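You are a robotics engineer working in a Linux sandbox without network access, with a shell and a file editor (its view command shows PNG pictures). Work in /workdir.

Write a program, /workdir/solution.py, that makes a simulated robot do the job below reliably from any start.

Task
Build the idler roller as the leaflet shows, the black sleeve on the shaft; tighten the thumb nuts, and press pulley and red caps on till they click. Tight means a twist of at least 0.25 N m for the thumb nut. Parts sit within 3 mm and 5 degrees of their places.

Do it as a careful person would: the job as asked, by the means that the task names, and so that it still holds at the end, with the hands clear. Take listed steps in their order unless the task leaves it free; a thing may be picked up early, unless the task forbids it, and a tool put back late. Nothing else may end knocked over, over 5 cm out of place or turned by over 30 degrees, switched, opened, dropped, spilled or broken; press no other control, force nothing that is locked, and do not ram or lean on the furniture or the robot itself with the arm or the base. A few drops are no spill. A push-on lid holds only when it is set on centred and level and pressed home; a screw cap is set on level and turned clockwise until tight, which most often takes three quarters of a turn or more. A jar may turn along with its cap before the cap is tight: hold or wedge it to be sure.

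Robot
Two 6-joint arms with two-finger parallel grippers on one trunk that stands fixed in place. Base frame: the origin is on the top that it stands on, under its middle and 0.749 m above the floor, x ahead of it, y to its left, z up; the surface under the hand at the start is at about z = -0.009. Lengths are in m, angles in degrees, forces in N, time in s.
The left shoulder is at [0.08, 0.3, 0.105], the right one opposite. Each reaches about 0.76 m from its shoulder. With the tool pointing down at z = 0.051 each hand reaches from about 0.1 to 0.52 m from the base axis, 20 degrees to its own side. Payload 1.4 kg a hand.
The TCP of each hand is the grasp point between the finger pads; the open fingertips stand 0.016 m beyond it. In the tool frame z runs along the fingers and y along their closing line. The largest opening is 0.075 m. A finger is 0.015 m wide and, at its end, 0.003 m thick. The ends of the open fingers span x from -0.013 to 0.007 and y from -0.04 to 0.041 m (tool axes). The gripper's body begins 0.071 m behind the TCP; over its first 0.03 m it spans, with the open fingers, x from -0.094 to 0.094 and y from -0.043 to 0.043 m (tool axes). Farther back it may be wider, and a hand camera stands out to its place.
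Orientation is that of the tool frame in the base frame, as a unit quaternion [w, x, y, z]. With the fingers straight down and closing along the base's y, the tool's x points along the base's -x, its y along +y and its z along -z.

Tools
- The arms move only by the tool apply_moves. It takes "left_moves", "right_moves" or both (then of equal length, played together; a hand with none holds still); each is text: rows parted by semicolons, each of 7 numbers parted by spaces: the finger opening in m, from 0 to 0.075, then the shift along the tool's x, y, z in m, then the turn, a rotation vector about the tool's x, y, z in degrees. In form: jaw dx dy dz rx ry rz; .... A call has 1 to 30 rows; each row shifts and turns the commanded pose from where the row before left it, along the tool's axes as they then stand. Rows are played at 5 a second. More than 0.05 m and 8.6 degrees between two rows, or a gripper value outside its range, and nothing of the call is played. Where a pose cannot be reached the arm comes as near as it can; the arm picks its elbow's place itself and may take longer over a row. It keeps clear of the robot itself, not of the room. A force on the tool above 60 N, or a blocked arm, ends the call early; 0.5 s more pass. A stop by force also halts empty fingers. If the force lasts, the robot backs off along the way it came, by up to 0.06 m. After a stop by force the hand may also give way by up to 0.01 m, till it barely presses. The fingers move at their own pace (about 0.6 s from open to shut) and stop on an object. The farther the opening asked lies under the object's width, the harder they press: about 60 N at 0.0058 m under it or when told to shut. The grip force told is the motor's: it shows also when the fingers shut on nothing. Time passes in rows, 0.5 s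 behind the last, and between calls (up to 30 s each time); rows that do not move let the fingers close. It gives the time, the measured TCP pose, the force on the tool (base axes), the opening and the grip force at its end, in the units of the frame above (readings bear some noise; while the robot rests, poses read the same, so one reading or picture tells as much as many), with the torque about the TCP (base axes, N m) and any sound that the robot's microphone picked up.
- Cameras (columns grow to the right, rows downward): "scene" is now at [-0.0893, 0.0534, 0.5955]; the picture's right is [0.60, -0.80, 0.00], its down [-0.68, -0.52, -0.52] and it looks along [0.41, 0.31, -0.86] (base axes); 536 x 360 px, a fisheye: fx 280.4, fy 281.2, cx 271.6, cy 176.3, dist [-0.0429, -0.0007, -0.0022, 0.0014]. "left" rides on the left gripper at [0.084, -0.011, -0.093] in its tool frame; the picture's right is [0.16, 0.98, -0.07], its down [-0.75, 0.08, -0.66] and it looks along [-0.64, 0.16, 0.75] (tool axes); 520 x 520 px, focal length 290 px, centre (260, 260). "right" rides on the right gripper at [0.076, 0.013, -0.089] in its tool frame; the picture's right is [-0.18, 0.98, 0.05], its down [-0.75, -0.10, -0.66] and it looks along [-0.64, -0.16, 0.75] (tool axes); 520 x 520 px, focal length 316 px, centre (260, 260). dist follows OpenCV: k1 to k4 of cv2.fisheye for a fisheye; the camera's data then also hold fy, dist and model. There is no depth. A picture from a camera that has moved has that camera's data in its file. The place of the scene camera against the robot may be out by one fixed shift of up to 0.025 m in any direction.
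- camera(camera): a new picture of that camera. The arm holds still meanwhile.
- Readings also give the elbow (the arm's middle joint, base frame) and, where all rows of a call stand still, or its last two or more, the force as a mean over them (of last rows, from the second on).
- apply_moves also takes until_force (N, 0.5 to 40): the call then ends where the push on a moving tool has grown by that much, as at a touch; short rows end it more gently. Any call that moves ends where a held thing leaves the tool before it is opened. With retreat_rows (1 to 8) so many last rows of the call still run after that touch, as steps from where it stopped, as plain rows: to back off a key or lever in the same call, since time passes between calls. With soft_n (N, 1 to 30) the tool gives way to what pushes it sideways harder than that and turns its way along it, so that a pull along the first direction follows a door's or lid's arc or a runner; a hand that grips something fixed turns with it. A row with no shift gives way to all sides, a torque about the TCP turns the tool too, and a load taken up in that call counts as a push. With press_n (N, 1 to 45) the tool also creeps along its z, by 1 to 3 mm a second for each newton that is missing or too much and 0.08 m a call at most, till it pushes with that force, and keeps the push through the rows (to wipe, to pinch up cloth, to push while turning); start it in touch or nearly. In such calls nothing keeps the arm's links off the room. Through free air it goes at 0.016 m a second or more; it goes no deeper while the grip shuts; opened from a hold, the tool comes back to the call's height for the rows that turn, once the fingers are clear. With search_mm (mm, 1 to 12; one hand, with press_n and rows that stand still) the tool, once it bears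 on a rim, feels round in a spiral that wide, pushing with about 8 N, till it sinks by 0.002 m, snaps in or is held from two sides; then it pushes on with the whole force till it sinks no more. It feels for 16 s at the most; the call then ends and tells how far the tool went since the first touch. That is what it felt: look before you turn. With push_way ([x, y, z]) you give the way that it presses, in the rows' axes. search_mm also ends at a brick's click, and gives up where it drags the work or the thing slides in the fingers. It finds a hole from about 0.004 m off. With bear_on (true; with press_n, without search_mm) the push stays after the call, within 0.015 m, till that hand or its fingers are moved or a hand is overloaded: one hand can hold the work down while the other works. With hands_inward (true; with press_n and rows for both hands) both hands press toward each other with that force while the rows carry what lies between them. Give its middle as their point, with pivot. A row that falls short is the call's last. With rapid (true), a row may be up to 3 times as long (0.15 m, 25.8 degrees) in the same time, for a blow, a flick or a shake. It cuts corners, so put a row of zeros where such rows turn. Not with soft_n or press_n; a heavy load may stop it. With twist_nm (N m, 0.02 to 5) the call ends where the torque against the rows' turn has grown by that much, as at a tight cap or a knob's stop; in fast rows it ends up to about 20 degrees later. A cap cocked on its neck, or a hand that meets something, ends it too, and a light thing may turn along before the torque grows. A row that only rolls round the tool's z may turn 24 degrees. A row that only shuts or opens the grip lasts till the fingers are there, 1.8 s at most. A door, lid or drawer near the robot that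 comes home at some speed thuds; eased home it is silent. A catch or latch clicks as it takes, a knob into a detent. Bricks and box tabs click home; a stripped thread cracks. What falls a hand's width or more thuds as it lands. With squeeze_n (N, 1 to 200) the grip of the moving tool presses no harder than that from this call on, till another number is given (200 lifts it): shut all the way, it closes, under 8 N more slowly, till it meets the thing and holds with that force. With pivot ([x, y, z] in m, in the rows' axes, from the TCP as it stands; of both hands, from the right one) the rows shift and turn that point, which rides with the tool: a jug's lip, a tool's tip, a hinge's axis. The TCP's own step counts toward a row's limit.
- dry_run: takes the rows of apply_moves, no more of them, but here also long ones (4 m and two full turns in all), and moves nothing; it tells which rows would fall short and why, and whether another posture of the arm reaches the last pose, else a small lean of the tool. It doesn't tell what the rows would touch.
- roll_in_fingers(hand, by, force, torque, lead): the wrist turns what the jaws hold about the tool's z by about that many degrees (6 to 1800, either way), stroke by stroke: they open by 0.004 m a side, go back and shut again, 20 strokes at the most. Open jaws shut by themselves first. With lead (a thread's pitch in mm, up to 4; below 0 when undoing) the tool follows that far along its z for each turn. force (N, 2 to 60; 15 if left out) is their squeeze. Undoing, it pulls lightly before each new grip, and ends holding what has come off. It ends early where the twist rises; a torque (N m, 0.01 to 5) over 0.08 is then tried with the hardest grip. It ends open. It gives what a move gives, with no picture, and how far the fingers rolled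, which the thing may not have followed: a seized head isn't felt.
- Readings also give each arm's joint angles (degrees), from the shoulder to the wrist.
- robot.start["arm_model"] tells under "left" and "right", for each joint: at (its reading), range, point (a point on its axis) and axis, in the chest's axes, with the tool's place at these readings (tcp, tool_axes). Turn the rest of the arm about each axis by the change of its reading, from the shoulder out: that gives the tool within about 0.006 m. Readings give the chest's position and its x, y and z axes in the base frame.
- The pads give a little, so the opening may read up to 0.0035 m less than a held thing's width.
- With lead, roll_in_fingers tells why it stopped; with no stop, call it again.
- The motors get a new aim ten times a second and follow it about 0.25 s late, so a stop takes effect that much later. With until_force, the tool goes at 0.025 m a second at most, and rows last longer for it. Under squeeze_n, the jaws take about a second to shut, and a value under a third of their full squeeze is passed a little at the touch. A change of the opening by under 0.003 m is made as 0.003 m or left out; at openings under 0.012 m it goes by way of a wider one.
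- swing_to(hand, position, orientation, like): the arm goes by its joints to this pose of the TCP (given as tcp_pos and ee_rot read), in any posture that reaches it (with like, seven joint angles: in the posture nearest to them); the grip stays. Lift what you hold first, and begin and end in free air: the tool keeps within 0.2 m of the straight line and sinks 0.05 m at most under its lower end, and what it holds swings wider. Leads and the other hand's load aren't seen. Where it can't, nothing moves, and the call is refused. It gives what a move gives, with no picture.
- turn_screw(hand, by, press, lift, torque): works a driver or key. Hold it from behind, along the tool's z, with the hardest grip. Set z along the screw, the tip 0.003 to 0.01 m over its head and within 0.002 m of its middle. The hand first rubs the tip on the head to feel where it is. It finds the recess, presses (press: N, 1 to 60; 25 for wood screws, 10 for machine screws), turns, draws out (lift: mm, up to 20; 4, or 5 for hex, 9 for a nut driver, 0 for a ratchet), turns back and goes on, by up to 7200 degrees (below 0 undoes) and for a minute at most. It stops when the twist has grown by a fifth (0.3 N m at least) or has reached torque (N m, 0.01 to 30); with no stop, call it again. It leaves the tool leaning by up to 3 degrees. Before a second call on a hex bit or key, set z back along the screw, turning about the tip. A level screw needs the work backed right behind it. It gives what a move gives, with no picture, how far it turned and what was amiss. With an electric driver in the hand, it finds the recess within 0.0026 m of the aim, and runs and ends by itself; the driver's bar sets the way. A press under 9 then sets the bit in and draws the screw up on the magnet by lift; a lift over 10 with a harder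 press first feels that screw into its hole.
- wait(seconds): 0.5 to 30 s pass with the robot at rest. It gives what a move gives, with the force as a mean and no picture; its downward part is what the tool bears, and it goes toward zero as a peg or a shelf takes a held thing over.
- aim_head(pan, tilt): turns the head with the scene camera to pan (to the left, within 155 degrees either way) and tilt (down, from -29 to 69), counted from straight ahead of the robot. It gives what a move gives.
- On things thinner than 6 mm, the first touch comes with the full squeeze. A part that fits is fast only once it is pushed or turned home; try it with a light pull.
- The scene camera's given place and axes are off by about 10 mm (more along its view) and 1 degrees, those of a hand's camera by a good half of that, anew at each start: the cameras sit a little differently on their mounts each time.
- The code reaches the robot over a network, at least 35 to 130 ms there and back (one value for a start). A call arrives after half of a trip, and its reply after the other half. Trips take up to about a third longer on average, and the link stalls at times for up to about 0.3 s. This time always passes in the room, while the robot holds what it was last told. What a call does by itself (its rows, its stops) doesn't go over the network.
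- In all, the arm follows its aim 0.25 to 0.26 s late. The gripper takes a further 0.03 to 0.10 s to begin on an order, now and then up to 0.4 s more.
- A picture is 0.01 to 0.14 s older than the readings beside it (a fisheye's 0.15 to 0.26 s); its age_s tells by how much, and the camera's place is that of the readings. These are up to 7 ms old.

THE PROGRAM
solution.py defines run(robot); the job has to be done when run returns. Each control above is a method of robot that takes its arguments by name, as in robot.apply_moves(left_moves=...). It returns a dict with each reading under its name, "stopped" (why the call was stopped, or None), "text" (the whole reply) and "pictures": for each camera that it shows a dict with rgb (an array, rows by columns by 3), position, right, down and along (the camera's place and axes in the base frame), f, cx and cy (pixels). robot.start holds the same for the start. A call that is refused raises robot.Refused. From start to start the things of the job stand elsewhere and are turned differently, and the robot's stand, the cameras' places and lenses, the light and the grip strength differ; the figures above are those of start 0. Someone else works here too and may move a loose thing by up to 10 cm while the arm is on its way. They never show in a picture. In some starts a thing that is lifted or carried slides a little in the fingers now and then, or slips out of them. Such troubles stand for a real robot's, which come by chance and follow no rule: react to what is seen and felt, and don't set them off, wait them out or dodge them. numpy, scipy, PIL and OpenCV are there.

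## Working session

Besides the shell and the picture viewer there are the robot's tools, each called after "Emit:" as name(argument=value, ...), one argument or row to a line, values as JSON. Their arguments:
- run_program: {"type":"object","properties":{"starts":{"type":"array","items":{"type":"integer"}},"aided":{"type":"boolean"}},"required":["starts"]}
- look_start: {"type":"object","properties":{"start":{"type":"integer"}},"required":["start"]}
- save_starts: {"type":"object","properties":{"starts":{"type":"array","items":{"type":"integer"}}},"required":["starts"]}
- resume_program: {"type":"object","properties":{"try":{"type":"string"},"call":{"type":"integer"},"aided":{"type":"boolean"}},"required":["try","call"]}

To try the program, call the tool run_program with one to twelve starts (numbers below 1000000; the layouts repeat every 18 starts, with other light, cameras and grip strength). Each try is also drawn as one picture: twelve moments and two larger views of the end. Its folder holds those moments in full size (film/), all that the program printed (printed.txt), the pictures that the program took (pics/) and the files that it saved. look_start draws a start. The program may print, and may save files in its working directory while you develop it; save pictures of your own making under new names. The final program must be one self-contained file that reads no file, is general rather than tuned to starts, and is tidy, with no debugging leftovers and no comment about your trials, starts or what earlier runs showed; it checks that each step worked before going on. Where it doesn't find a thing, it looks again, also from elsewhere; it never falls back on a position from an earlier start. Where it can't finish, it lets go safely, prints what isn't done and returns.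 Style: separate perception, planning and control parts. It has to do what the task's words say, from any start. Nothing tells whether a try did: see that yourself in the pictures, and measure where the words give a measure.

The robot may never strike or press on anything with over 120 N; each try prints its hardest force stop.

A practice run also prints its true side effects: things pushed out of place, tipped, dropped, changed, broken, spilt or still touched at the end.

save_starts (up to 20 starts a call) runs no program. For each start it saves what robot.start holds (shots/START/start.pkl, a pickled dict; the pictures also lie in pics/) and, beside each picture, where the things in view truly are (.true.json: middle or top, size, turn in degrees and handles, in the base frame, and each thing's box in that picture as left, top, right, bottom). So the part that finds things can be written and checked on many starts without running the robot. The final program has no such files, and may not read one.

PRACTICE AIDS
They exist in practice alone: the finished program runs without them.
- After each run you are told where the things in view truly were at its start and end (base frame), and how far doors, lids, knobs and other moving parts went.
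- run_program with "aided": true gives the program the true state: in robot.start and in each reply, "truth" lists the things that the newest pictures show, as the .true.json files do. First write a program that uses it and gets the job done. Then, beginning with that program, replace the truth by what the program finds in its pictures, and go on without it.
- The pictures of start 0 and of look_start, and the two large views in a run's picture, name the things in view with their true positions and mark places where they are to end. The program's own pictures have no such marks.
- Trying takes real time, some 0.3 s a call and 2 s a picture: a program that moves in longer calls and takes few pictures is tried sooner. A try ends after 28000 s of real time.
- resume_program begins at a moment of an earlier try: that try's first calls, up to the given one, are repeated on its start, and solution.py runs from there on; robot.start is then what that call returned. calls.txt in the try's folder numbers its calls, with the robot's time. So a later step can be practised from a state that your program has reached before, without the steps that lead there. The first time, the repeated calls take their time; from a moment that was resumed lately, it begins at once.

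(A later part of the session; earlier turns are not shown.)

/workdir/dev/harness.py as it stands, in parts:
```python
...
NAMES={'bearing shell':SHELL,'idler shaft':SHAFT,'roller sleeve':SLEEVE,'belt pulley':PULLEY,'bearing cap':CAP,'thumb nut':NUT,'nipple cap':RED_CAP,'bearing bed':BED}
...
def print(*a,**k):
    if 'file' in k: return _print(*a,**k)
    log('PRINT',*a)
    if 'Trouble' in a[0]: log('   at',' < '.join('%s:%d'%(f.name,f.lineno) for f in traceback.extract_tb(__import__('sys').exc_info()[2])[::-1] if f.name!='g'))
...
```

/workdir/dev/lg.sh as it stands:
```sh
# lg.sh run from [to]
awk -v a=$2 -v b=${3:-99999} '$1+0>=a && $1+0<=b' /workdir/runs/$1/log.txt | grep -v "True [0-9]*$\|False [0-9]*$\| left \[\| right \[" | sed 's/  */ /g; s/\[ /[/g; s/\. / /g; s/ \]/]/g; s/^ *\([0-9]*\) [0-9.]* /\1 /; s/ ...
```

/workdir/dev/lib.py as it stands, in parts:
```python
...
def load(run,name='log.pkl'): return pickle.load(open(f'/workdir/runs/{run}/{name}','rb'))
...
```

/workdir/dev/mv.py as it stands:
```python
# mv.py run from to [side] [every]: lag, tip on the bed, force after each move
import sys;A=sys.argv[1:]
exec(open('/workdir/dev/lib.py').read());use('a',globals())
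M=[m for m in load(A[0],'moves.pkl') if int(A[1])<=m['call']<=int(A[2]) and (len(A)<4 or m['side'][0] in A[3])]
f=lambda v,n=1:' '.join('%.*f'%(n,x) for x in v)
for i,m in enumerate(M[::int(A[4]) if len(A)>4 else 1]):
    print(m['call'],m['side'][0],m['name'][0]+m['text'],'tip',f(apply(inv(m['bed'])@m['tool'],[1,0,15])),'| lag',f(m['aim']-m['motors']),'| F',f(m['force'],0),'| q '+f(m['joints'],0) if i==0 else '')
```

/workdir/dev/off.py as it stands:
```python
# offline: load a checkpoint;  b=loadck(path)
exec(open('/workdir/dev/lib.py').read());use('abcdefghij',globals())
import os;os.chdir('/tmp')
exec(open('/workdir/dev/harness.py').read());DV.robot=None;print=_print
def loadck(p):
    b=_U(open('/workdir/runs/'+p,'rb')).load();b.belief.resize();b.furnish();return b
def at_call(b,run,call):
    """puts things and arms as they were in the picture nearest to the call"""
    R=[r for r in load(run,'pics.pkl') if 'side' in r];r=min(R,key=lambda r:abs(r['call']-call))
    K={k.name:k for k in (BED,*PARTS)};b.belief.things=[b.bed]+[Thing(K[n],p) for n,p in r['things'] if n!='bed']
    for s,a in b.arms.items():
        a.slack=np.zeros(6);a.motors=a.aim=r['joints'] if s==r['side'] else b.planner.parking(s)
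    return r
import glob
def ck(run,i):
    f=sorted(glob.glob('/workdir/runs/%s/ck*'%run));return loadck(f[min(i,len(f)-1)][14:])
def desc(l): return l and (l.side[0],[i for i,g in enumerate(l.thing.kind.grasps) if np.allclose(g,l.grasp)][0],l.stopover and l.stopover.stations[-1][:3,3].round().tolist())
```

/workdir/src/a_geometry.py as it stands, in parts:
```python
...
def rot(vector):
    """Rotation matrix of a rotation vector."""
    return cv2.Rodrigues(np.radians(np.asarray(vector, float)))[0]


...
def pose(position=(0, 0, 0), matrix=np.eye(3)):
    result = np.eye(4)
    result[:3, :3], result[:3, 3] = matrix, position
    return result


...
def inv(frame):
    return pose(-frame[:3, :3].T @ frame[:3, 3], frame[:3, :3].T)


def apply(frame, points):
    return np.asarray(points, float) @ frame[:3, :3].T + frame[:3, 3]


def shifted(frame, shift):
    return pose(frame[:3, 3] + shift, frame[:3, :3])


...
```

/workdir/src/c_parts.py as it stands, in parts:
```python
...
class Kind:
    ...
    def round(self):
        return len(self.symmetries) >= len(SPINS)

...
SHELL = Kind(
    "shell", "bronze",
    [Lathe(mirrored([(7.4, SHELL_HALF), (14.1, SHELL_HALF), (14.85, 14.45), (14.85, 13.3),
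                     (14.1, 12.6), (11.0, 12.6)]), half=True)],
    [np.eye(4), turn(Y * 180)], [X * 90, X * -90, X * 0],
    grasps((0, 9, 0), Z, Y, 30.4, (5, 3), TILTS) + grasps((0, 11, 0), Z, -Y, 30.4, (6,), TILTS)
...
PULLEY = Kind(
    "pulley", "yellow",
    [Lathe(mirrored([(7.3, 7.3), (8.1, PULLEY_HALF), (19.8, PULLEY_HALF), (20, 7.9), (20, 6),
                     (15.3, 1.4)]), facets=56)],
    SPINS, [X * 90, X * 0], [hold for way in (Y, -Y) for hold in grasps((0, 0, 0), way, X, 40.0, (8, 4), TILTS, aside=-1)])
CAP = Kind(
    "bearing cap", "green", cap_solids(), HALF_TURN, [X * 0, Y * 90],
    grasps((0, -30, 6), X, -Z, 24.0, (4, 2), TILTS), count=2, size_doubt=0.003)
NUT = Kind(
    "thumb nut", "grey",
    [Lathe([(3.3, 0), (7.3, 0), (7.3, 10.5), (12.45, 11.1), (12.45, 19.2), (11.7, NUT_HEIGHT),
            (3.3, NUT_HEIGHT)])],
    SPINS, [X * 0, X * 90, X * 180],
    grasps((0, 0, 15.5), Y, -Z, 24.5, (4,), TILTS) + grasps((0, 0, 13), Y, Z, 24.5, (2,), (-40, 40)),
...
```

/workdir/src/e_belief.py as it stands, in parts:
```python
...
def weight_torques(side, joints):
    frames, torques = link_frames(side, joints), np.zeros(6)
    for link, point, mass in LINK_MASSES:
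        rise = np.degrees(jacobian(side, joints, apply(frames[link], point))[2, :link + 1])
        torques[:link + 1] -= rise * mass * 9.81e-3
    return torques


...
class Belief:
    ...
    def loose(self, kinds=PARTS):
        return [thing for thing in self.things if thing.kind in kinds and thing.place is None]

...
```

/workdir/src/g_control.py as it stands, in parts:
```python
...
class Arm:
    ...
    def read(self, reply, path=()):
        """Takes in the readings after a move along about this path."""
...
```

```bash
cd /workdir && W=130 sh dev/lg.sh 050_start64 158 232 | grep -v " bed s0\|   at\|settle True" | head -70; grep -a "  shaft \[" runs/050_start*/log.txt | cut -c10-120; python dev/show.py 050_start64 4 380 164:shaft:1.5 170:shaft:1.5 199:-:260 214:-:260
```

```text
161 shell s0.84 v0.69 [0.3 -0.1 -1.6 0.7 -1 -0] m1
161 measure True shell [-52.8 0.3 31.6]
161 TRUTH shell [-52 -1 26.] 90.0 0 belief [-52.9 0.4 24.7]
161 == RESULT 2 True she[-52 -1 26.]/0 she[53 -0 26.]/0 bed [0.302, 0.182, 0.021] -90.0
161 == CHECKPOINT the left lower shell cpu 22.16
161 == STEP 3 the shaft
164 shaft s0.62 v1.00 [-14.1 6.6 2.1 -1.1 -7.4 3.9] m44
164 BETTER shaft 0.62 [0 -3 3 -0 -1 180.]
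164 shaft s0.75 v1.00 [0.1 1.7 -1.2 0.1 0.5 0.2] m0
164 PRINT Trouble with the shaft: the shaft lies otherwise than it seemed.
164 at take:2160 < fetch:2214 < lay_shaft:2409 < persist:2366
173 shaft s0.71 v1.00 [-1.1 0.3 -0.3 0.2 1.5 0.1] m0
174 shaft s0.73 v1.00 [-0.1 0.1 -0.3 0.2 1.6 -0.1] m0
176 shaft s0.73 v0.80 [-1 1.1 -1.5 0 1.2 0.1] m3
178 shaft s0.65 v0.81 [-0.6 1.9 -2.1 0 1.4 0.2] m2
182 settle False 4 [0.3 0.2 1.7 0 1 0]
184 grip 12.4 13.04 [0.2 0 0.4 0 0 0]
186 shaft s0.78 v0.54 [-0.7 -0.3 -0 0.6 -0 -0.7] m3
186 shaft s0.78 v0.54 [-0.9 -0.2 -0.4 0.8 -0 -0.8] m3
189 shaft s0.80 v0.54 [-0.1 -0 -0.1 0.3 0 -0.2] m1
189 shaft s0.78 v0.55 [-0.2 -0.2 -0.2 0.7 0 -0.3] m0
191 shaft s0.82 v0.54 [-0.1 0 -0.2 0.2 -0 -0.1] m0
191 shaft s0.84 v0.54 [-0.3 0 -0.8 1.1 0 -0.3] m1
194 shaft s0.84 v0.54 [-0.1 -0 -0.2 0.1 -0 -0] m0
194 shaft s0.81 v0.55 [-0.1 -0.7 -0.3 0.1 0 0] m0
194 TRUTH shaft [-17 3 46.] -21.0 88 belief [-17.7 2.2 43.7]
196 lower True [-0 -0.8 -1.5 -0.2 0 -0.2]
200 shaft s0.78 v0.51 [-1.8 3.6 -8 3.6 -0 -0.8] m3
200 measure True shaft [-18.4 -0.6 31.1]
200 TRUTH shaft [-18 0 33.] 0.0 90 belief [-18.4 -0.6 31.1]
203 shaft s0.67 v0.86 [-0.1 0.9 -1.5 -1.8 0 -1.2] m1
203 measure True shaft [-19.6 -0.6 32]
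203 TRUTH shaft [-18 0 33.] 0.0 90 belief [-19.6 -0.6 32]
206 shaft s0.66 v0.79 [1.7 1 -5.6 -5.2 0 -2.4] m4
206 measure True shaft [-21 -0.2 30.9]
206 TRUTH shaft [-18 0 33.] 0.0 90 belief [-21 -0.2 30.9]
206 PRINT Trouble with the shaft: the shaft does not sit at its place.
206 at confirm:2139 < leave:2395 < lay_shaft:2413 < persist:2366
214 shaft s0.68 v0.84 [0.5 5.3 2.5 1.6 0.1 2] m2
214 BETTER shaft 0.68 [-0 -5 3 4 -0 1.]
214 shaft s0.71 v0.66 [2 -4.2 3.2 0.4 7.3 0.4] m2
214 PRINT Trouble with the shaft: the shaft lies otherwise than it seemed.
214 at take:2160 < fetch:2214 < lay_shaft:2409 < persist:2366
220 PRINT Trouble with the shaft: no hand can bring a shaft to its place.
220 at fetch:2212 < lay_shaft:2409 < persist:2366
228 pulley s0.84 v0.56 [0.1 -1.1 0.1 -0.1 -0.2 -0.2] m1
228 shaft s0.66 v0.84 [17.2 -2.3 -14.7 -1 6.4 1.5] m7
231 shaft s0.44 v1.00 [-5.5 -3.7 -0.1 0.1 -0.4 -0] m7
231 BETTER shaft 0.44 [-1 -5 6 -31 -4 177.]
231 shaft s0.55 v0.92 [-0.9 0.3 7.9 0 -0.2 0.2] m3
231 PRINT Trouble with the shaft: the shaft lies otherwise than it seemed.
231 at take:2160 < fetch:2214 < lay_shaft:2409 < persist:2366
231 == RESULT 3 False she[53 -0 26.]/0 sha[-18 0 33.]/90 bed [0.302, 0.182, 0.021] -90.0
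231 END cpu 31.58
start54/log.txt:  84  122.7    shaft [501.5 428.9   3.8] [0.29 0.96 0.  ] -1.0 False
start55/log.txt:  90  139.7    shaft [284.5 596.7  12.4] [ 0.32 -0.95 -0.01] 1.0 False
start57/log.txt:  92  136.4    shaft [396.4 381.8   9.8] [-0.05 -1.   -0.  ] 1.0 False
start59/log.txt:  83  120.8    shaft [399.3 392.7  10.5] [-0.19 -0.98 -0.01] 1.0 False
start61/log.txt:  86  127.2    shaft [429.9 431.7  16.3] [-0.41 -0.91  0.  ] 1.0 False
start64/log.txt:  80  118.3    shaft [380.5 431.5   4.6] [0.11 0.99 0.  ] -1.0 False
start66/log.txt:  88  128.6    shaft [343.6  67.2   8.1] [ 0.13 -0.99 -0.  ] 1.0 False
start67/log.txt:  83  121.0    shaft [456.6 296.3   9.1] [-0.24 -0.97 -0.  ] 1.0 False
start68/log.txt:  83  123.4    shaft [381.9 144.1  11.9] [ 0.07 -1.    0.01] 1.0 False
start69/log.txt:  80  115.4    shaft [435.4 410.5  17.9] [-0.12 -0.99  0.  ] 1.0 False
start70/log.txt:  85  126.1    shaft [646.3 257.3  18. ] [-0.71 -0.7   0.02] 1.0 False
start71/log.txt:  97  166.0    shaft [604.8 468.7  10.1] [ 0.26  0.97 -0.  ] 1.0 False
```

View /workdir/v/a.png

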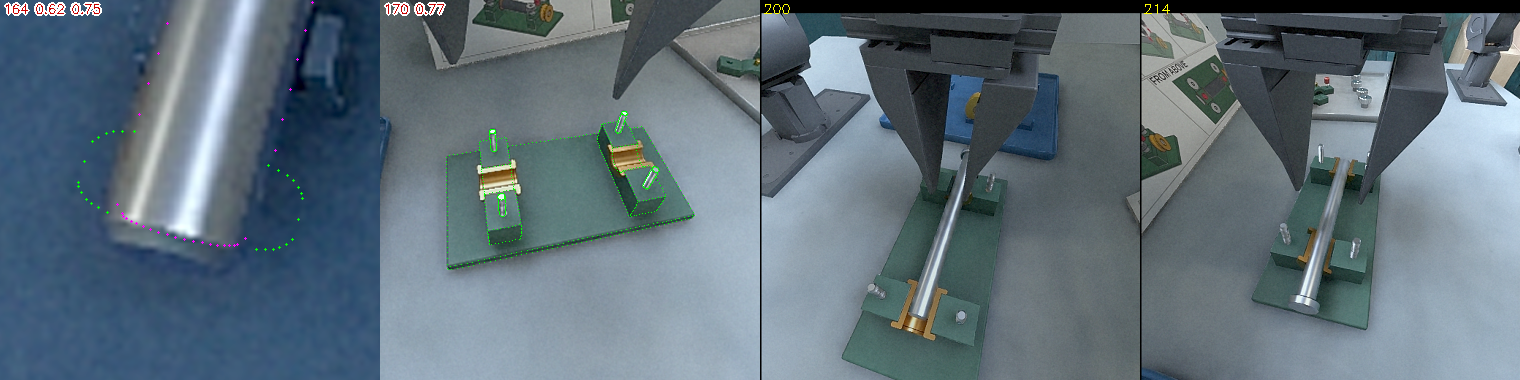

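```bash
cd /workdir && W=120 sh dev/lg.sh 050_start57 583 742 | grep -v " bed s0\|   at\|settle True\|thumb nut s\|red cap s" | awk '!(/bearing cap s0/ && $1==p){print} {p=$1}' | head -64; W=120 sh dev/lg.sh 050_start69 548 615 | grep "LEG\|settle\|grip"; python dev/mv.py 050_start57 590 601 r 3;  python dev/show.py 050_start57 4 380 593:-:130 648:-:160 710:-:160 050_start69 558:-:130
```

```text
585 bearing cap s0.77 v0.83 [-0.8 -0.1 1 -0.1 -0.2 0.4] m0
585 measure True bearing cap [52.9 -0.7 33.8]
585 TRUTH bearing cap [53.3 -0.5 45] 98.0 0 belief [52.9 -0.7 45.6]
585 == RESULT 9 True she[53.5 0.5 25]/0 she[-51.5 -0.7 25]/0 she[52.3 -0.4 39]/180 she[-50.5 -0.9 40]/179 sha[5 -0.6 32]
585 == CHECKPOINT the right bearing cap cpu 75.53
585 == STEP 10 the left bearing cap
588 bearing cap s0.85 v0.89 [-1.3 -0.5 0.7 -0.2 0.2 -0.6] m2
589 bearing cap s0.84 v0.89 [-0.1 -0.2 0.2 -0.2 0.2 -0] m1
591 bearing cap s0.80 v1.00 [0.4 0.5 -0.2 0.1 -0 0.3] m1
593 bearing cap s0.80 v1.00 [0.2 0.5 -0.5 0 0 0.2] m2
597 settle False 4 [0.3 -2.3 5.7 1.1 -0.4 -0.5]
601 settle False 4 [0.5 -2 3.9 0.9 -0.2 -0.2]
601 PRINT Trouble with the left bearing cap: the fingers do not get round the bearing cap.
601 at take:2172 < fetch:2214 < set_on_cap:2551 < persist:2366
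614 bearing cap s0.80 v0.89 [1.9 1.4 0.4 -0 0.1 -0.3] m1
615 bearing cap s0.80 v0.89 [0 0 -0.1 -0.1 0.2 -0.1] m0
617 bearing cap s0.79 v1.00 [-0.1 0.7 -0.1 -0 -0 0.2] m3
619 bearing cap s0.80 v1.00 [0.7 0.3 -0.5 0 -0 0.2] m3
623 settle False 4 [0.7 -1.6 5.6 0.4 -0.7 0.2]
627 settle False 4 [0.5 -1.5 3.9 0.3 -0.6 -0.2]
627 PRINT Trouble with the left bearing cap: the fingers do not get round the bearing cap.
627 at take:2172 < fetch:2214 < set_on_cap:2551 < persist:2366
640 bearing cap s0.82 v0.85 [1.9 1.6 0.3 -0 0.1 -0.5] m1
641 bearing cap s0.82 v0.84 [-0 0 -0.1 -0 0.2 0] m0
643 bearing cap s0.82 v1.00 [0.2 1 -0 0 0 0.3] m4
646 bearing cap s0.76 v1.00 [0.5 0.2 -0.6 0 0 0.2] m2
650 settle False 4 [1.5 -1.2 5.2 0.5 -0.2 -0.1]
654 settle False 4 [1.4 -0.4 3.7 0.4 -0.1 0.3]
656 grip 21.7 22.33 [2.6 0 4.1 0 0 0]
658 bearing cap s0.77 v0.86 [1.2 1.5 -0.5 -0.4 -0.2 0.2] m5
661 bearing cap s0.80 v0.86 [0.2 0 -0.1 0.3 -0.1 0] m1
663 bearing cap s0.79 v0.86 [-0 0 -0.2 0.2 -0.4 -0] m6
669 settle False 6 [1.9 -0.4 1.2 0.2 -0.2 0.3]
670 bearing cap s0.75 v0.86 [0 0 -0.1 0.2 -0.4 0.1] m4
676 settle False 6 [-2.2 1 -4.5 0.7 1 0.2]
677 bearing cap s0.77 v0.86 [0.1 0 -0 0 -0.1 0] m0
683 settle False 6 [-1.3 1.7 -1.9 0.8 0.7 -0.2]
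684 bearing cap s0.76 v0.86 [0.1 0 -0 0.1 -0.1 0] m0
690 settle False 6 [-0.6 -0.5 -0.7 0.7 1.5 -0.4]
691 bearing cap s0.75 v0.86 [0 0 0 -0 0.1 -0] m0
697 settle False 6 [2.3 -1.3 3.2 0.1 0.5 0.4]
698 bearing cap s0.78 v0.86 [0.1 -0 0 0.1 -0.1 0] m0
704 settle False 6 [1.8 -1.1 -1 0.3 0.8 0.3]
705 bearing cap s0.77 v0.86 [0 0 -0 0 0 0.] m0
711 settle False 6 [-2.5 1.1 1 0.3 1.1 0.6]
711 PRINT Trouble with the left bearing cap: the bearing cap cannot be lined up.
711 at align:2255 < hover:2263 < set_on_cap:2552 < persist:2366
717 bearing cap s0.79 v0.86 [0 0 -0 -0 -0.1 -0] m0
721 settle False 3 [-2.1 -2.5 1.9 -0.5 0.3 0.5]
726 bearing cap s0.80 v0.80 [-0.1 0 0.7 0.1 0.1 -0] m1
731 PRINT Trouble with the left bearing cap: no hand can bring a bearing cap to its place.
731 at fetch:2212 < set_on_cap:2551 < persist:2366
741 bearing cap s0.84 v1.00 [-0 -0 -0.8 -0.1 0.3 0] m1
741 PRINT Trouble with the left bearing cap: no hand can bring a bearing cap to its place.
741 at fetch:2212 < set_on_cap:2551 < persist:2366
741 == RESULT 10 False she[53.5 0.5 25]/0 she[-51.5 -0.7 25]/0 she[52.3 -0.4 39]/180 she[-50.5 -0.9 40]/179 sha[5 -0.6 3
741 END cpu 82.27
556 settle True 0 [-1.9 -1.1 -0.4 0.3 -0.3 -0.4]
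562 settle False 4 [-5.2 -1.5 2.8 0.3 -1.3 0.2]
566 settle False 4 [-4.9 -1.5 0.9 0.2 -0.9 -0.3]
583 settle True 1 [-1.4 0.1 -1 0.5 0.2 0]
589 settle False 4 [-3.8 -1.3 1.8 0.2 -1.1 -0.3]
593 settle False 4 [-4.2 -1.3 0.4 0.2 -1 -0.4]
610 settle True 1 [-1 0.8 -1.2 -0.1 0.3 -0.2]
590 r aJ tip 234.8 67.1 30.9 | lag 0.2 0.7 1.1 -0.9 -0.3 -0.5 | F 0 -0 2 | q 25 5 30 -62 13 25
595 r aJ tip 234.7 63.8 12.4 | lag 0.0 3.4 1.8 -4.2 -1.9 1.0 | F -6 -4 15 
598 r aJ tip 233.9 64.5 12.4 | lag 1.0 3.8 1.9 -4.4 -2.5 1.1 | F -5 -8 20 
601 r aJ tip 233.6 65.2 12.6 | lag 0.9 3.7 1.9 -4.0 -2.3 1.1 | F -5 -6 17 
```

View /workdir/v/a.png

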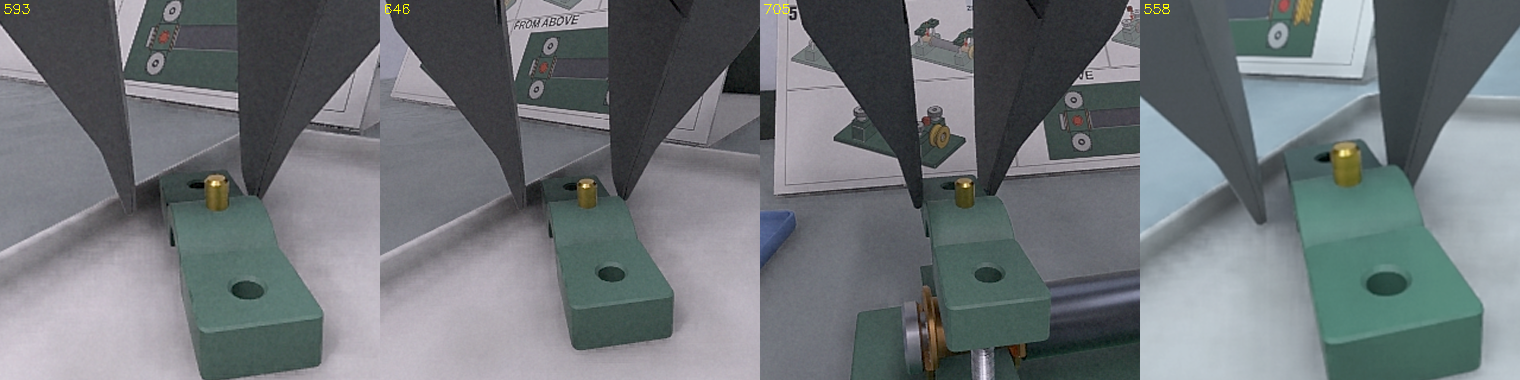

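```bash
cd /workdir && python dev/mv.py 050_start57 659 684 r 2; grep "LEG bearing\|AIM" runs/050_start{57,69,70}/log.txt | cut -c10-140; cat > /tmp/t17.py <<'E'
exec(open('/workdir/dev/off.py').read())
for d in sorted(glob.glob('/workdir/runs/050_*')):
    run=d[14:];b=ck(run,0);R=load(run,'pics.pkl');T={}
    for r in R[:40]:
        for t in r['truth']: T.setdefault((t['name'],tuple(np.round(t['centre'][:2],2))) if 'tray' not in t['name'] else t['name'],t)
    out=[]
    for (shape,place),name,kinds in zip(b.trays,('idler cap tray','idler shaft tray'),((CAP,NUT),(SHELL,PULLEY))):
        t=T[name];F=pose(np.array(t['centre'])*1000,rot(Z*t['yaw']))
        off=[min((np.array(u['centre'])*1000-th.middle for u in T.values() if NAMES.get(u['name']) is th.kind),key=norm) for th in b.belief.loose(kinds)];off=np.median(off,0)
        c=apply(inv(F)@shifted(b.bed.pose@place,off),[(x,y,0) for x in (shape.low[0],shape.high[0]) for y in (shape.low[1],shape.high[1])])[:,:2]
        sz=np.array(t['size'][:2])*500
        out.append(sorted([(tuple(np.sign(p)),(abs(p)-sz).round().astype(int).tolist()) for p in c]))
    print(run,*[[e for _,e in o] for o in out])
print(t)
E
python /tmp/t17.py
```

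```text
659 r s tip 233.6 69.2 31.8 | lag 0.5 -1.5 -1.5 0.7 -0.7 0.5 | F 0 0 -4 | q 25 6 29 -61 13 25
662 r aJ tip -52.3 24.9 64.7 | lag -0.7 -2.4 1.1 -1.4 -0.6 1.0 | F 2 7 0 
665 r aJ tip -52.1 26.5 64.1 | lag -0.6 -2.8 0.9 -1.2 -1.0 -0.6 | F 2 8 1 
667 r aJ tip -52.1 26.7 67.7 | lag -0.5 -2.7 0.9 -1.2 -1.0 0.7 | F 2 6 0 
669 r aJ tip -51.2 25.9 67.5 | lag -0.5 -2.1 0.1 -0.8 -0.9 0.5 | F 2 7 0 
672 r aJ tip -53.0 26.9 70.0 | lag -0.4 -1.9 -1.2 -1.0 -1.0 0.5 | F 0 2 -2 
674 r aJ tip -53.9 26.5 68.2 | lag -0.4 1.3 -1.3 1.2 0.6 -0.6 | F -2 -2 -1 
676 r aJ tip -55.0 27.3 73.3 | lag -0.4 -2.1 0.1 -1.7 0.6 -0.4 | F 0 -1 -3 
679 r aJ tip -51.8 25.1 65.1 | lag -0.4 1.0 0.0 -1.4 -1.2 0.7 | F -3 -3 -2 
681 r aJ tip -54.7 26.6 66.8 | lag -0.4 -2.3 -0.0 -1.0 0.5 0.8 | F 1 6 -0 
683 r aJ tip -54.4 27.9 70.8 | lag -0.3 1.5 -0.7 -0.7 -1.0 -0.8 | F -1 -2 -1 
start57/log.txt: 551  754.1  LEG bearing cap [ 362. -223.   14.] right [9] None
start57/log.txt: 585  797.4  LEG bearing cap [ 354. -154.   15.] right [5] None
start57/log.txt: 609  833.4  LEG bearing cap [ 353. -154.   15.] right [5] None
start57/log.txt: 635  875.6  LEG bearing cap [ 355. -153.   14.] right [5] None
start69/log.txt: 512  705.2  LEG bearing cap [ 429. -187.   15.] right [10] None
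start69/log.txt: 550  756.6  LEG bearing cap [ 406. -129.   14.] right [5] [150.  30.  -3.]
start69/log.txt: 574  793.9  LEG bearing cap [ 405. -130.   15.] right [5] [150.  30.  -3.]
start69/log.txt: 601  837.7  LEG bearing cap [ 406. -129.   15.] right [7] [150.  30.  -3.]
start69/log.txt: 635  883.5  LEG bearing cap [151.  29.  10.] left [11] None
start69/log.txt: 757 1051.8  AIM left [-0.  -0.1  0.2  0.1 -0.  -2.8] [-0.  -0.1  0.1  0.1 -0.  -1.2]
start69/log.txt: 794 1131.4  AIM left [-0.   0.1 -0.2 -0.   0.  -3. ] [-0.   0.1 -0.1 -0.  -0.1 -1.1]
start69/log.txt: 844 1233.5  AIM left [-0.1  0.  -0.  -0.1  0.1 -2.2] [ 0.   0.  -0.  -0.1  0.  -1.1]
start69/log.txt: 857 1249.9  AIM left [ 0.2 -0.2 -2.2  1.1  0.  -3.7] [ 0.  -0.2 -1.4  1.1 -0.  -1.2]
start69/log.txt: 935 1355.0  AIM left [ 0.  -0.   0.1  0.  -0.1 -2.4] [ 0.1 -0.   0.1  0.1 -0.1 -0.9]
start69/log.txt: 952 1390.5  AIM left [ 0.2  0.2 -0.3 -0.  -0.1 -3.8] [ 0.1  0.2 -0.2 -0.1 -0.  -1.4]
start69/log.txt: 964 1404.3  AIM left [-0.1 -0.3 -2.1  1.2  0.  -2.1] [ 0.  -0.4 -1.2  1.   0.  -1. ]
start69/log.txt:1026 1537.6  AIM left [ 0.1  0.2 -0.4 -0.2 -0.  -3.9] [ 0.   0.2 -0.4 -0.2  0.  -1.3]
start69/log.txt:1035 1551.0  AIM left [-0.  -0.7 -1.8  0.7  0.  -2.5] [-0.1 -0.7 -1.2  0.6  0.1 -0.9]
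start69/log.txt:1093 1635.6  AIM left [ 0.  -0.1  0.1  0.1 -0.  -2.1] [ 0.  -0.  -0.   0.1 -0.  -1. ]
start69/log.txt:1122 1696.6  AIM left [ 0.1  0.1 -0.1 -0.1  0.  -1.9] [ 0.   0.1 -0.1 -0.1  0.1 -0.9]
start69/log.txt:1134 1710.6  AIM left [ 0.1 -0.3 -2.3  1.3  0.  -2.1] [-0.  -0.3 -0.9  0.8 -0.  -0.9]
start69/log.txt:1148 1733.3  AIM left [-0.   0.1 -0.2 -0.1 -0.  -2.7] [-0.   0.1 -0.1 -0.2  0.  -1.2]
start69/log.txt:1193 1829.9  AIM left [-0.   0.1 -0.3 -0.2  0.1 -2.9] [ 0.1  0.1 -0.3 -0.3 -0.  -1.4]
start69/log.txt:1202 1842.9  AIM left [-0.  -0.7 -2.1  1.2  0.  -2.4] [-0.  -0.7 -1.2  0.9 -0.  -0.9]
start69/log.txt:1258 1923.8  AIM left [ 0.  -0.1  0.1  0.1 -0.1 -2.6] [-0.   0.   0.   0.1 -0.2 -0.9]
start69/log.txt:1337 2096.0  AIM left [-0.   0.1 -0.1 -0.1 -0.  -2.6] [ 0.2  0.1 -0.1 -0.1 -0.  -1.2]
start70/log.txt:  88  133.4  AIM left [ 0.2  2.7 -3.5  2.2 -0.8 -0.7] [ 0.2  2.2 -2.2  1.6 -0.8 -0.7]
start70/log.txt: 634  854.4  LEG bearing cap [238. -92.  13.] right [11] None
start70/log.txt: 723  972.1  LEG bearing cap [237. -92.  14.] left [9] None
start70/log.txt: 760 1014.0  LEG bearing cap [ 209. -146.   13.] left [7] None
start70/log.txt: 885 1193.2  AIM left [-0.  -0.8 -1.7  0.7  0.  -2.1] [-0.1 -0.8 -1.2  0.6  0.1 -1.1]
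start70/log.txt: 933 1284.0  AIM left [ 0.1  0.1 -0.3 -0.1  0.  -2.5] [ 0.   0.  -0.3 -0.1  0.  -1.1]
start70/log.txt: 942 1296.5  AIM left [-0.1 -0.4 -2.8  1.5 -0.  -2.5] [-0.  -0.4 -1.   0.7  0.  -1.2]
start70/log.txt:1022 1437.2  AIM left [ 0.1  0.1 -0.1 -0.2 -0.1 -2.9] [ 0.   0.1 -0.1 -0.2  0.  -1.4]
start70/log.txt:1061 1521.0  AIM left [-0.  -0.   0.1 -0.   0.1 -3.3] [-0.2  0.  -0.   0.1  0.1 -1.4]
start70/log.txt:1073 1541.4  AIM left [-0.  -0.3 -2.1  1.  -0.  -2.8] [-0.  -0.3 -1.2  0.7  0.1 -1.4]
start70/log.txt:1182 1707.0  AIM left [ 0.1  0.2 -0.3 -0.1 -0.1 -3.5] [ 0.   0.2 -0.3 -0.   0.  -1.3]
start70/log.txt:1249 1815.5  AIM left [-0.   0.1 -0.5 -0.   0.  -1.9] [ 0.   0.  -0.5 -0.1  0.1 -0.9]
start70/log.txt:1261 1831.8  AIM left [-0.   1.9 -2.4  1.1 -0.  -2.5] [-0.1  1.7 -1.5  1.   0.  -1.1]
start70/log.txt:1269 1841.8  AIM left [-0.4 -1.4 -2.7  1.8  0.  -0.9] [-0.2 -1.4 -1.6  1.1 -0.1 -0.9]
050_start54 [[-2, 0], [-1, -1], [-2, 0], [-2, -1]] [[0, 4], [0, 0], [-3, 4], [-3, 0]]
050_start55 [[-5, 9], [2, -8], [-2, 2], [-9, 0]] [[0, 4], [0, -2], [-3, 4], [-3, -2]]Traceback (most recent call last):
  File "/tmp/t17.py", line 8, in <module>
    t=T[name];F=pose(np.array(t['centre'])*1000,rot(Z*t['yaw']))
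      ~^^^^^^
KeyError: 'idler cap tray'
```

```bash
cd /workdir && cat > dev/nud.py <<'E'
# nud.py RUN from to side : aim step, motor step, lag
exec(open('/workdir/dev/off.py').read())
run,a,z,side=sys.argv[1],int(sys.argv[2]),int(sys.argv[3]),sys.argv[4];p=None
f=lambda v:' '.join('%4.1f'%x if abs(x)>.05 else '   .' for x in v)
for m in load(run,'moves.pkl'):
    if m['side'][0]==side:
        if a<=m['call']<=z: print(m['call'],'aim',f(m['aim']-p['aim']),'|got',f(m['motors']-p['motors']),'|lag',f(m['aim']-m['motors']));q=m
        p=m
print(q['joints'].round(),weight_torques(q['side'],q['joints']))
E
python dev/nud.py 050_start57 664 683 r; grep -a settle runs/050_start70/log.txt | awk '$1>650 && $1<704' | cut -c1-80; python dev/nud.py 050_start70 690 700 r; sed -i 's/R\[:40\]/R/; s/        t=T\[name\];/        if name not in T: continue\n        t=T[name];/; s/^print(t)//; s/^for d in sorted(glob.glob(.*/for d in sorted(glob.glob("\/workdir\/runs\/050_*"))[2:]:/' /tmp/t17.py; python /tmp/t17.py
```

```text
664 aim    . -0.2    .    . -0.5 -2.7 |got -0.1  0.1  0.1 -0.1 -0.1 -0.9 |lag -0.6 -2.7  1.1 -1.3 -1.0 -0.8
665 aim    . -0.2    .    .    .    . |got -0.1 -0.1  0.1 -0.1    . -0.2 |lag -0.6 -2.8  0.9 -1.2 -1.0 -0.6
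666 aim    . -0.2    .    .  2.4  2.0 |got    . -0.1    .    .  0.6  0.6 |lag -0.6 -3.0  0.9 -1.2  0.8  0.8
667 aim    . -0.1    .    . -2.2    . |got -0.1 -0.4    .    . -0.4  0.1 |lag -0.5 -2.7  0.9 -1.2 -1.0  0.7
668 aim    .  0.1    .    .  2.3 -2.0 |got    .    . -0.1  0.1  0.8 -0.7 |lag -0.5 -2.6  1.0 -1.3  0.6 -0.6
669 aim    .  0.1    .    . -2.2  2.1 |got    . -0.5  0.8 -0.5 -0.7  1.0 |lag -0.5 -2.1  0.1 -0.8 -0.9  0.5
671 aim    .    . -1.5    .  2.2    . |got    . -0.2 -0.1    .  0.8    . |lag -0.5 -1.9 -1.3 -0.8  0.5  0.5
672 aim    .    .    . -0.5 -2.2    . |got -0.1    . -0.1 -0.3 -0.6    . |lag -0.4 -1.9 -1.2 -1.0 -1.0  0.5
673 aim    .  3.4    .    .  2.2  0.5 |got    .  0.1  0.1 -0.4  0.5  0.7 |lag -0.5  1.3 -1.3 -0.6  0.7  0.3
674 aim    .    .    .  2.0    . -1.8 |got -0.1    .    .  0.2  0.1 -0.8 |lag -0.4  1.3 -1.3  1.2  0.6 -0.6
675 aim    .    .    .    .    .  2.2 |got    .  0.2 -0.1  0.9    .  0.9 |lag -0.4  1.1 -1.2  0.3  0.6  0.7
676 aim    . -3.3    . -2.0    . -2.2 |got    . -0.1 -1.3    .    . -1.1 |lag -0.4 -2.1  0.1 -1.7  0.6 -0.4
678 aim    .  3.9    .  3.1    .  2.0 |got    .  0.5  0.2  0.7  0.2  0.7 |lag -0.4  1.3 -0.1  0.7  0.4  0.9
679 aim    .    .    . -2.3 -1.9    . |got  0.1  0.3 -0.1 -0.2 -0.3  0.2 |lag -0.4  1.0    . -1.4 -1.2  0.7
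680 aim    . -3.4    . -0.2 -0.1 -2.0 |got    . -0.2    . -0.3 -0.6 -1.2 |lag -0.5 -2.2    . -1.3 -0.8 -0.1
681 aim    . -0.2    .    .  2.2  1.8 |got -0.1    .    . -0.4  0.9  0.9 |lag -0.4 -2.3    . -1.0  0.5  0.8
682 aim    . -0.1    .  2.3 -2.0    . |got    . -0.9  0.7  0.6 -0.4  0.4 |lag -0.3 -1.6 -0.7  0.8 -1.1  0.4
683 aim    .  3.2    . -2.7    . -1.6 |got    .  0.2    . -1.2 -0.1 -0.4 |lag -0.3  1.5 -0.7 -0.7 -1.0 -0.8
[ 68.  45. -38. -25. -27. -57.] [ 0.   11.56  5.86  0.7   0.27 -0.  ]
 661  894.4    settle False 6 [-0.1  0.4  2.1 -0.2  0.3  0.5]
 668  901.6    settle False 6 [ 0.2  0.6  2.4 -0.3  0.5  0.4]
 675  909.0    settle False 6 [ 0.1 -0.6  1.3 -0.7  0.6  0.6]
 682  916.2    settle False 6 [-1.1  0.8  1.1 -0.4  1.2 -0.1]
 689  923.5    settle False 6 [-1.3 -0.1  1.  -0.7  1.   0.7]
 696  930.8    settle False 6 [ 2.2  0.5  0.3 -0.6  0.7  0. ]
 703  938.0    settle True 6 [ 0.1 -0.1  0.1 -0.7  1.1  0.2]
691 aim    .    .    .    .    .  3.1 |got    .    .  0.1 -0.2  0.1  1.5 |lag -0.4 -2.4 -0.1 -0.8  1.5  0.8
692 aim    .    .    .  2.0    . -2.5 |got    . -0.2 -0.1  0.2  0.1 -1.0 |lag -0.4 -2.2    .  1.0  1.5 -0.7
693 aim    .    .    .  0.3    .    . |got    .    .  0.1  0.8    .    . |lag -0.3 -2.2 -0.1  0.4  1.5 -0.7
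694 aim    .    .    . -2.3    .    . |got    . -0.1  0.1 -0.6    . -0.1 |lag -0.4 -2.2 -0.2 -1.3  1.5 -0.6
695 aim    .    .    . -0.2 -2.2  2.1 |got    .  0.1 -0.1 -0.3 -0.5  0.7 |lag -0.3 -2.2 -0.1 -1.1 -0.3  0.8
696 aim    .    .    .  2.1  2.2    . |got    .    .  0.1  0.7  0.4    . |lag -0.4 -2.2 -0.2  0.3  1.6  0.8
698 aim    .    .    . -2.1    . -2.2 |got    .    .    . -0.1    . -0.4 |lag -0.4 -2.2 -0.2 -1.6  1.5 -1.0
699 aim    .    .    . -0.3    .    . |got    .    . -0.1 -1.0    .    . |lag -0.4 -2.2 -0.1 -1.0  1.6 -1.0
700 aim    .    .    .  2.3    .    . |got    .    .  0.1  0.9    .    . |lag -0.4 -2.2 -0.1  0.4  1.6 -1.0
[  46.   39.  -27.  -15.    2. -104.] [ 0.   10.59  5.5   0.29 -0.03 -0.  ]
050_start57 [[-3, 1], [-3, 0], [-4, 2], [-3, 0]] [[1, -2], [-3, 2], [-1, 2], [3, -2]]
050_start59 [[-2, 3], [-6, -1], [-5, 7], [0, -5]] [[1, 4], [-3, 1], [-3, 8], [1, -3]]
050_start61 [[1, -3], [-8, 4], [-5, 4], [3, -4]] [[13, -2], [4, 6], [-1, 6], [7, -3]]
050_start64 [[-3, 5], [-2, 1], [-1, 4], [-3, 2]] [[0, 4], [0, 2], [-1, 4], [-1, 2]]
050_start66 [[-3, 1], [7, -5], [2, -8], [-7, 4]] [[4, 6], [9, 8], [-1, 2], [-6, 12]]
050_start67 [[5, -5], [-1, 2], [-4, 0], [1, -3]] [[1, 2], [-4, 2], [-3, 6], [2, -2]]
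050_start68 [[-4, 7], [2, -4], [1, 2], [-5, 1]] [[-2, 9], [2, -3], [0, 4], [-5, 1]]
050_start69 [[-4, 6], [1, -1], [-2, 2], [-6, 3]] [[-3, 9], [2, -2], [1, 5], [-4, 3]]
050_start70 [[-2, -4], [-5, 1], [-1, -2], [2, -2]] [[2, -1], [-2, -30], [0, 3], [4, -34]]
050_start71 [[2, 0], [1, -2], [-3, 1], [-3, -3]] [[1, 5], [1, -3], [-3, 5], [-3, -3]]
```

```bash
cd /workdir && W=110 sh dev/lg.sh 050_start61 1455 1507 | grep -v " bed s0\|   at\|settle True" | head -34; grep -a "LEG red" runs/050_start61/log.txt | cut -c1-100;  W=110 sh dev/lg.sh 050_start71 695 748 | grep -v " bed s0\|   at\|settle True" | grep -B3 "NOT SEEN" | head -24; python dev/show.py 050_start61 5 300 1463:red:2.5 1470:red:2.5 1505:red:2.5 050_start71 702:nut:2 747:nut:2
```

```text
1456 red cap s0.87 v1.00 [-0.3 0.1 0.2 0 -0.1 -0] m0
1458 red cap s0.82 v1.00 [0.1 0.3 0.4 -0.1 0.4 0] m1
1461 grip 12.0 13.14 [0.1 0 -0.4 0 0 0]
1463 red cap s0.72 v0.57 [-0 0.1 0.2 0.3 0.1 -0] m0
1463 red cap s0.72 v0.57 [-0.2 0.6 0.7 0.4 0.1 -0] m0
1466 bearing cap s0.78 v0.52 [-0.2 0.1 0.2 -0 0 0.2] m0
1466 measure True bearing cap [-53.4 -0.1 33.2]
1466 TRUTH bearing cap [-52.9 -0.6 46] -106.0 0 belief [-53.4 -0.1 45.1]
1467 red cap NOT SEEN s0.73 v0.57 [-0.2 0 0.2 -0.1 0.3 0] m0
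1467 red cap NOT SEEN s0.71 v0.57 [-0.8 0.2 0.7 -0.1 0.6 0] m0
1468 red cap s0.73 v0.57 [-0.2 0 0.2 -0.1 0.2 0] m0
1468 red cap s0.73 v0.57 [-0.8 0.2 0.8 -0 0.3 0] m0
1470 red cap NOT SEEN s0.77 v0.57 [-0.1 0.1 0.1 0.1 0.2 0] m0
1470 red cap NOT SEEN s0.79 v0.59 [-0.6 0.2 0.5 0.3 0.7 0] m0
1471 red cap NOT SEEN s0.77 v0.57 [-0.1 0 0.1 0.1 0.2 0] m0
1471 red cap NOT SEEN s0.77 v0.57 [-0.5 0.1 0.4 0.2 0.6 0] m0
1471 PRINT Trouble with setting on the left red cap: the red cap is not where it was.
1471 at see:2110 < align:2250 < hover:2263 < set_on_red_cap:2641 < persist:2366
1477 red cap s0.72 v0.57 [-0 0.1 0.1 -0 -0 -0] m0
1477 red cap s0.72 v0.57 [-0.2 0.3 0.5 -0 -0 -0] m0
1484 red cap s0.92 v1.00 [0.2 -0.1 1 -0.1 -0 0] m0
1490 red cap s0.93 v1.00 [-0.4 0.3 0.8 -0.1 0 -0] m0
1491 red cap s0.94 v1.00 [-0.2 0.4 0.7 -0.1 -0 -0] m0
1493 red cap s0.86 v1.00 [-0.3 0.1 0.2 0 -0.2 -0] m0
1495 red cap s0.82 v1.00 [-0.1 -0 0.2 -0 0.3 -0] m0
1499 grip 12.0 13.14 [0.6 0 0.6 0 0 0]
1501 red cap s0.67 v0.57 [0 0.1 0.2 0.2 0.3 0] m0
1501 red cap s0.68 v0.57 [-0.1 0.4 0.5 0.4 0.4 0] m0
1504 bearing cap s0.80 v0.42 [-0.2 0 0.3 -0 0.1 0.1] m0
1504 measure True bearing cap [-53.3 -0.2 33.2]
1504 TRUTH bearing cap [-52.9 -0.6 46] -106.0 0 belief [-53.3 -0.2 45.1]
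1505 red cap NOT SEEN s0.75 v0.57 [-0.2 0 0.1 -0 0.3 0] m0
1505 red cap NOT SEEN s0.75 v0.57 [-0.6 0.1 0.5 0.1 0.7 0] m0
1506 red cap NOT SEEN s0.75 v0.57 [-0.2 0 0.1 -0 0.3 0] m0
1380 2225.5  LEG red cap [ 348. -276.    7.] right [10] None
1415 2277.6  LEG red cap [ 391. -263.    6.] right [10] [150.   0.  -4.]
1446 2319.9  LEG red cap [149.  -1.   2.] left [10] None
1487 2380.6  LEG red cap [149.  -1.   2.] left [10] None
1523 2427.9  LEG red cap [149.  -1.   2.] left [10] None
1556 2471.6  LEG red cap [149.   1.   2.] left [10] None
1591 2517.8  LEG red cap [148.   2.   2.] left [10] None
696 grip 24.0 24.95 [0.7 0 0.6 0 0 0]
698 thumb nut NOT SEEN s0.50 v0.77 [-0.1 0.1 -0.5 1 -0.1 0] m1
698 thumb nut NOT SEEN s0.31 v0.67 [1.3 -4.3 3.6 0.8 1.5 0] m5
699 thumb nut s0.52 v0.74 [-0.1 0.1 -0.5 1 0.2 0] m1
699 thumb nut NOT SEEN s0.37 v0.67 [1.3 -4 4.4 0.4 1 0] m5
702 thumb nut NOT SEEN s0.46 v0.74 [-0.1 -0.1 -0.2 0.1 0.1 -0] m1
702 thumb nut NOT SEEN s0.47 v0.74 [0.1 -0.2 -0.8 0.5 0.6 -0] m0
703 thumb nut NOT SEEN s0.49 v0.74 [-0.1 -0.1 -0.2 -0 0.1 0] m1
703 thumb nut NOT SEEN s0.46 v0.74 [0.1 -0.3 -0.8 0.3 0.5 -0] m0
--
727 thumb nut s0.60 v1.00 [0.1 -0 -0 0.1 0.1 0] m0
730 grip 24.0 24.95 [0.5 0 -0.9 0 0 0]
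732 thumb nut s0.54 v0.74 [0.1 -0.9 0.1 0.5 0 0] m1
732 thumb nut NOT SEEN s0.32 v0.68 [1.4 -5 5.1 -0.1 0.9 -0] m7
--
735 thumb nut s0.57 v0.76 [-0.2 -0 -0.3 0.8 0.9 -0] m0
737 thumb nut s0.52 v0.77 [0 -0.1 -0 -0.2 -0.2 0] m0
737 thumb nut s0.53 v0.75 [0.1 -0.2 0.1 -0.9 -0.9 0] m0
741 thumb nut NOT SEEN s0.51 v0.77 [0.1 -0.1 -0 -0.1 -0.1 0] m0
741 thumb nut s0.52 v0.73 [0.5 -0.5 -0.4 -0.9 -0.6 -0] m0
747 thumb nut NOT SEEN s0.49 v0.73 [-0 0 0.1 -0.1 -0.1 0] m0
747 thumb nut NOT SEEN s0.47 v0.76 [-0.1 -0 0.2 -0.3 -0.1 -0] m0
748 thumb nut NOT SEEN s0.44 v0.73 [-0.1 0.1 0.1 -0 0 0] m0
748 thumb nut NOT SEEN s0.44 v0.75 [-0.2 0.1 0.3 -0.1 -0.2 0] m0
```

View /workdir/v/a.png

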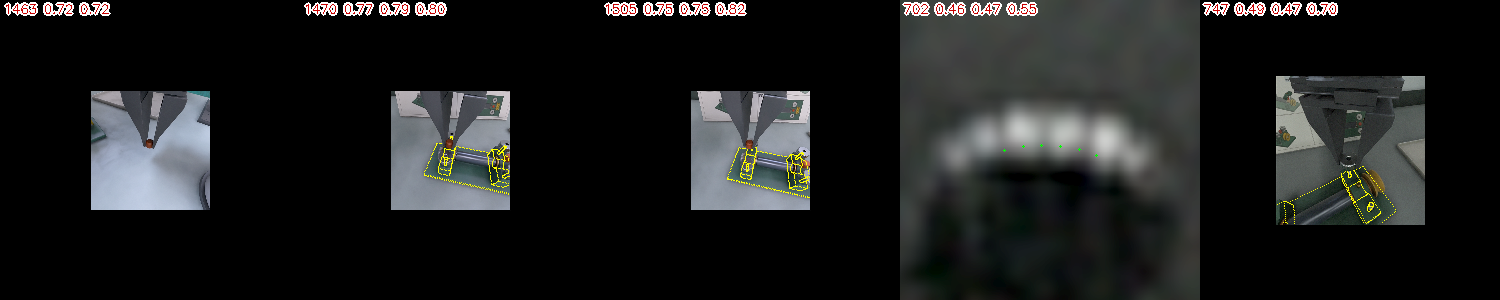

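```bash
cd /workdir && cat dev/show.py
```

```text
# show.py run cols size spec...   spec = call[:kindprefix[:pad]] ; no kind -> whole picture ; kind '-' raw zoom on the fingertips
exec(open('/workdir/dev/lib.py').read());use('abcd',globals())
KN={k.name:k for k in (BED,*PARTS)}
def getpic(run,call,R=None):
    run=glob.glob(f'/workdir/runs/{run}')[0];R=R or pickle.load(open(run+'/pics.pkl','rb'));R=[r for r in R if 'side' in r]
    i=min(range(len(R)),key=lambda i:abs(R[i]['call']-call));r=R[i]
    fs=[f for f in sorted(glob.glob(run+'/pics/*.png'),key=lambda f:int(f.split('/')[-1].split('_')[0])) if 'scene' not in f]
    rgb=cv2.imdecode(np.frombuffer(r['jpg'],np.uint8),1) if r.get('jpg') else cv2.imread(fs[len(fs)-len(R)+i])[:,:,::-1].copy()
    for k in KN.values(): k.resize(r['scale'])
    return Picture(rgb,r['focal'],r['centre'],r['camera'],r['white'],[(hand_shape(r['side'],round(r['width'])),r['tool'])]),r
if __name__=='__main__':
    ims=[];run=sys.argv[1]
    for spec in sys.argv[4:]:
        if '_' in spec: run=spec;continue
        s=spec.split(':');P,r=getpic(run,int(s[0]));F=r['fits'];size=int(sys.argv[3])
        if len(s)>1 and s[1]=='-':
            u=P.project(apply(r['tool'],[0,0,TIP])).astype(int);h=int(s[2]) if len(s)>2 else 90;k=size/2/h
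            im=cv2.warpAffine(P.rgb,np.array([[-k,0,size/2+u[0]*k],[0,-k,size/2+u[1]*k]]),(size,size),flags=cv2.INTER_CUBIC);im=(255*(im/255.)**.7).astype(np.uint8);cv2.putText(im,str(r['call']),(3,13),0,.45,(255,255,0));ims.append(im);continue
        if len(s)>1: F=sorted(F,key=lambda f:s[1] not in f['kind'])
        items=[(KN[f['kind']].shape,P.camera@f['pose']) for f in F]
        items=[(a,b,[x for x in items if x[1] is not b]) for a,b in items]
        ims.append(overlay(P,items,size,'%d '%r['call']+' '.join('%.2f'%f['support'] for f in F[:4]),full=len(s)==1,pad=float(s[2]) if len(s)>2 else 1.6))
    grid(ims,int(sys.argv[2]))
```

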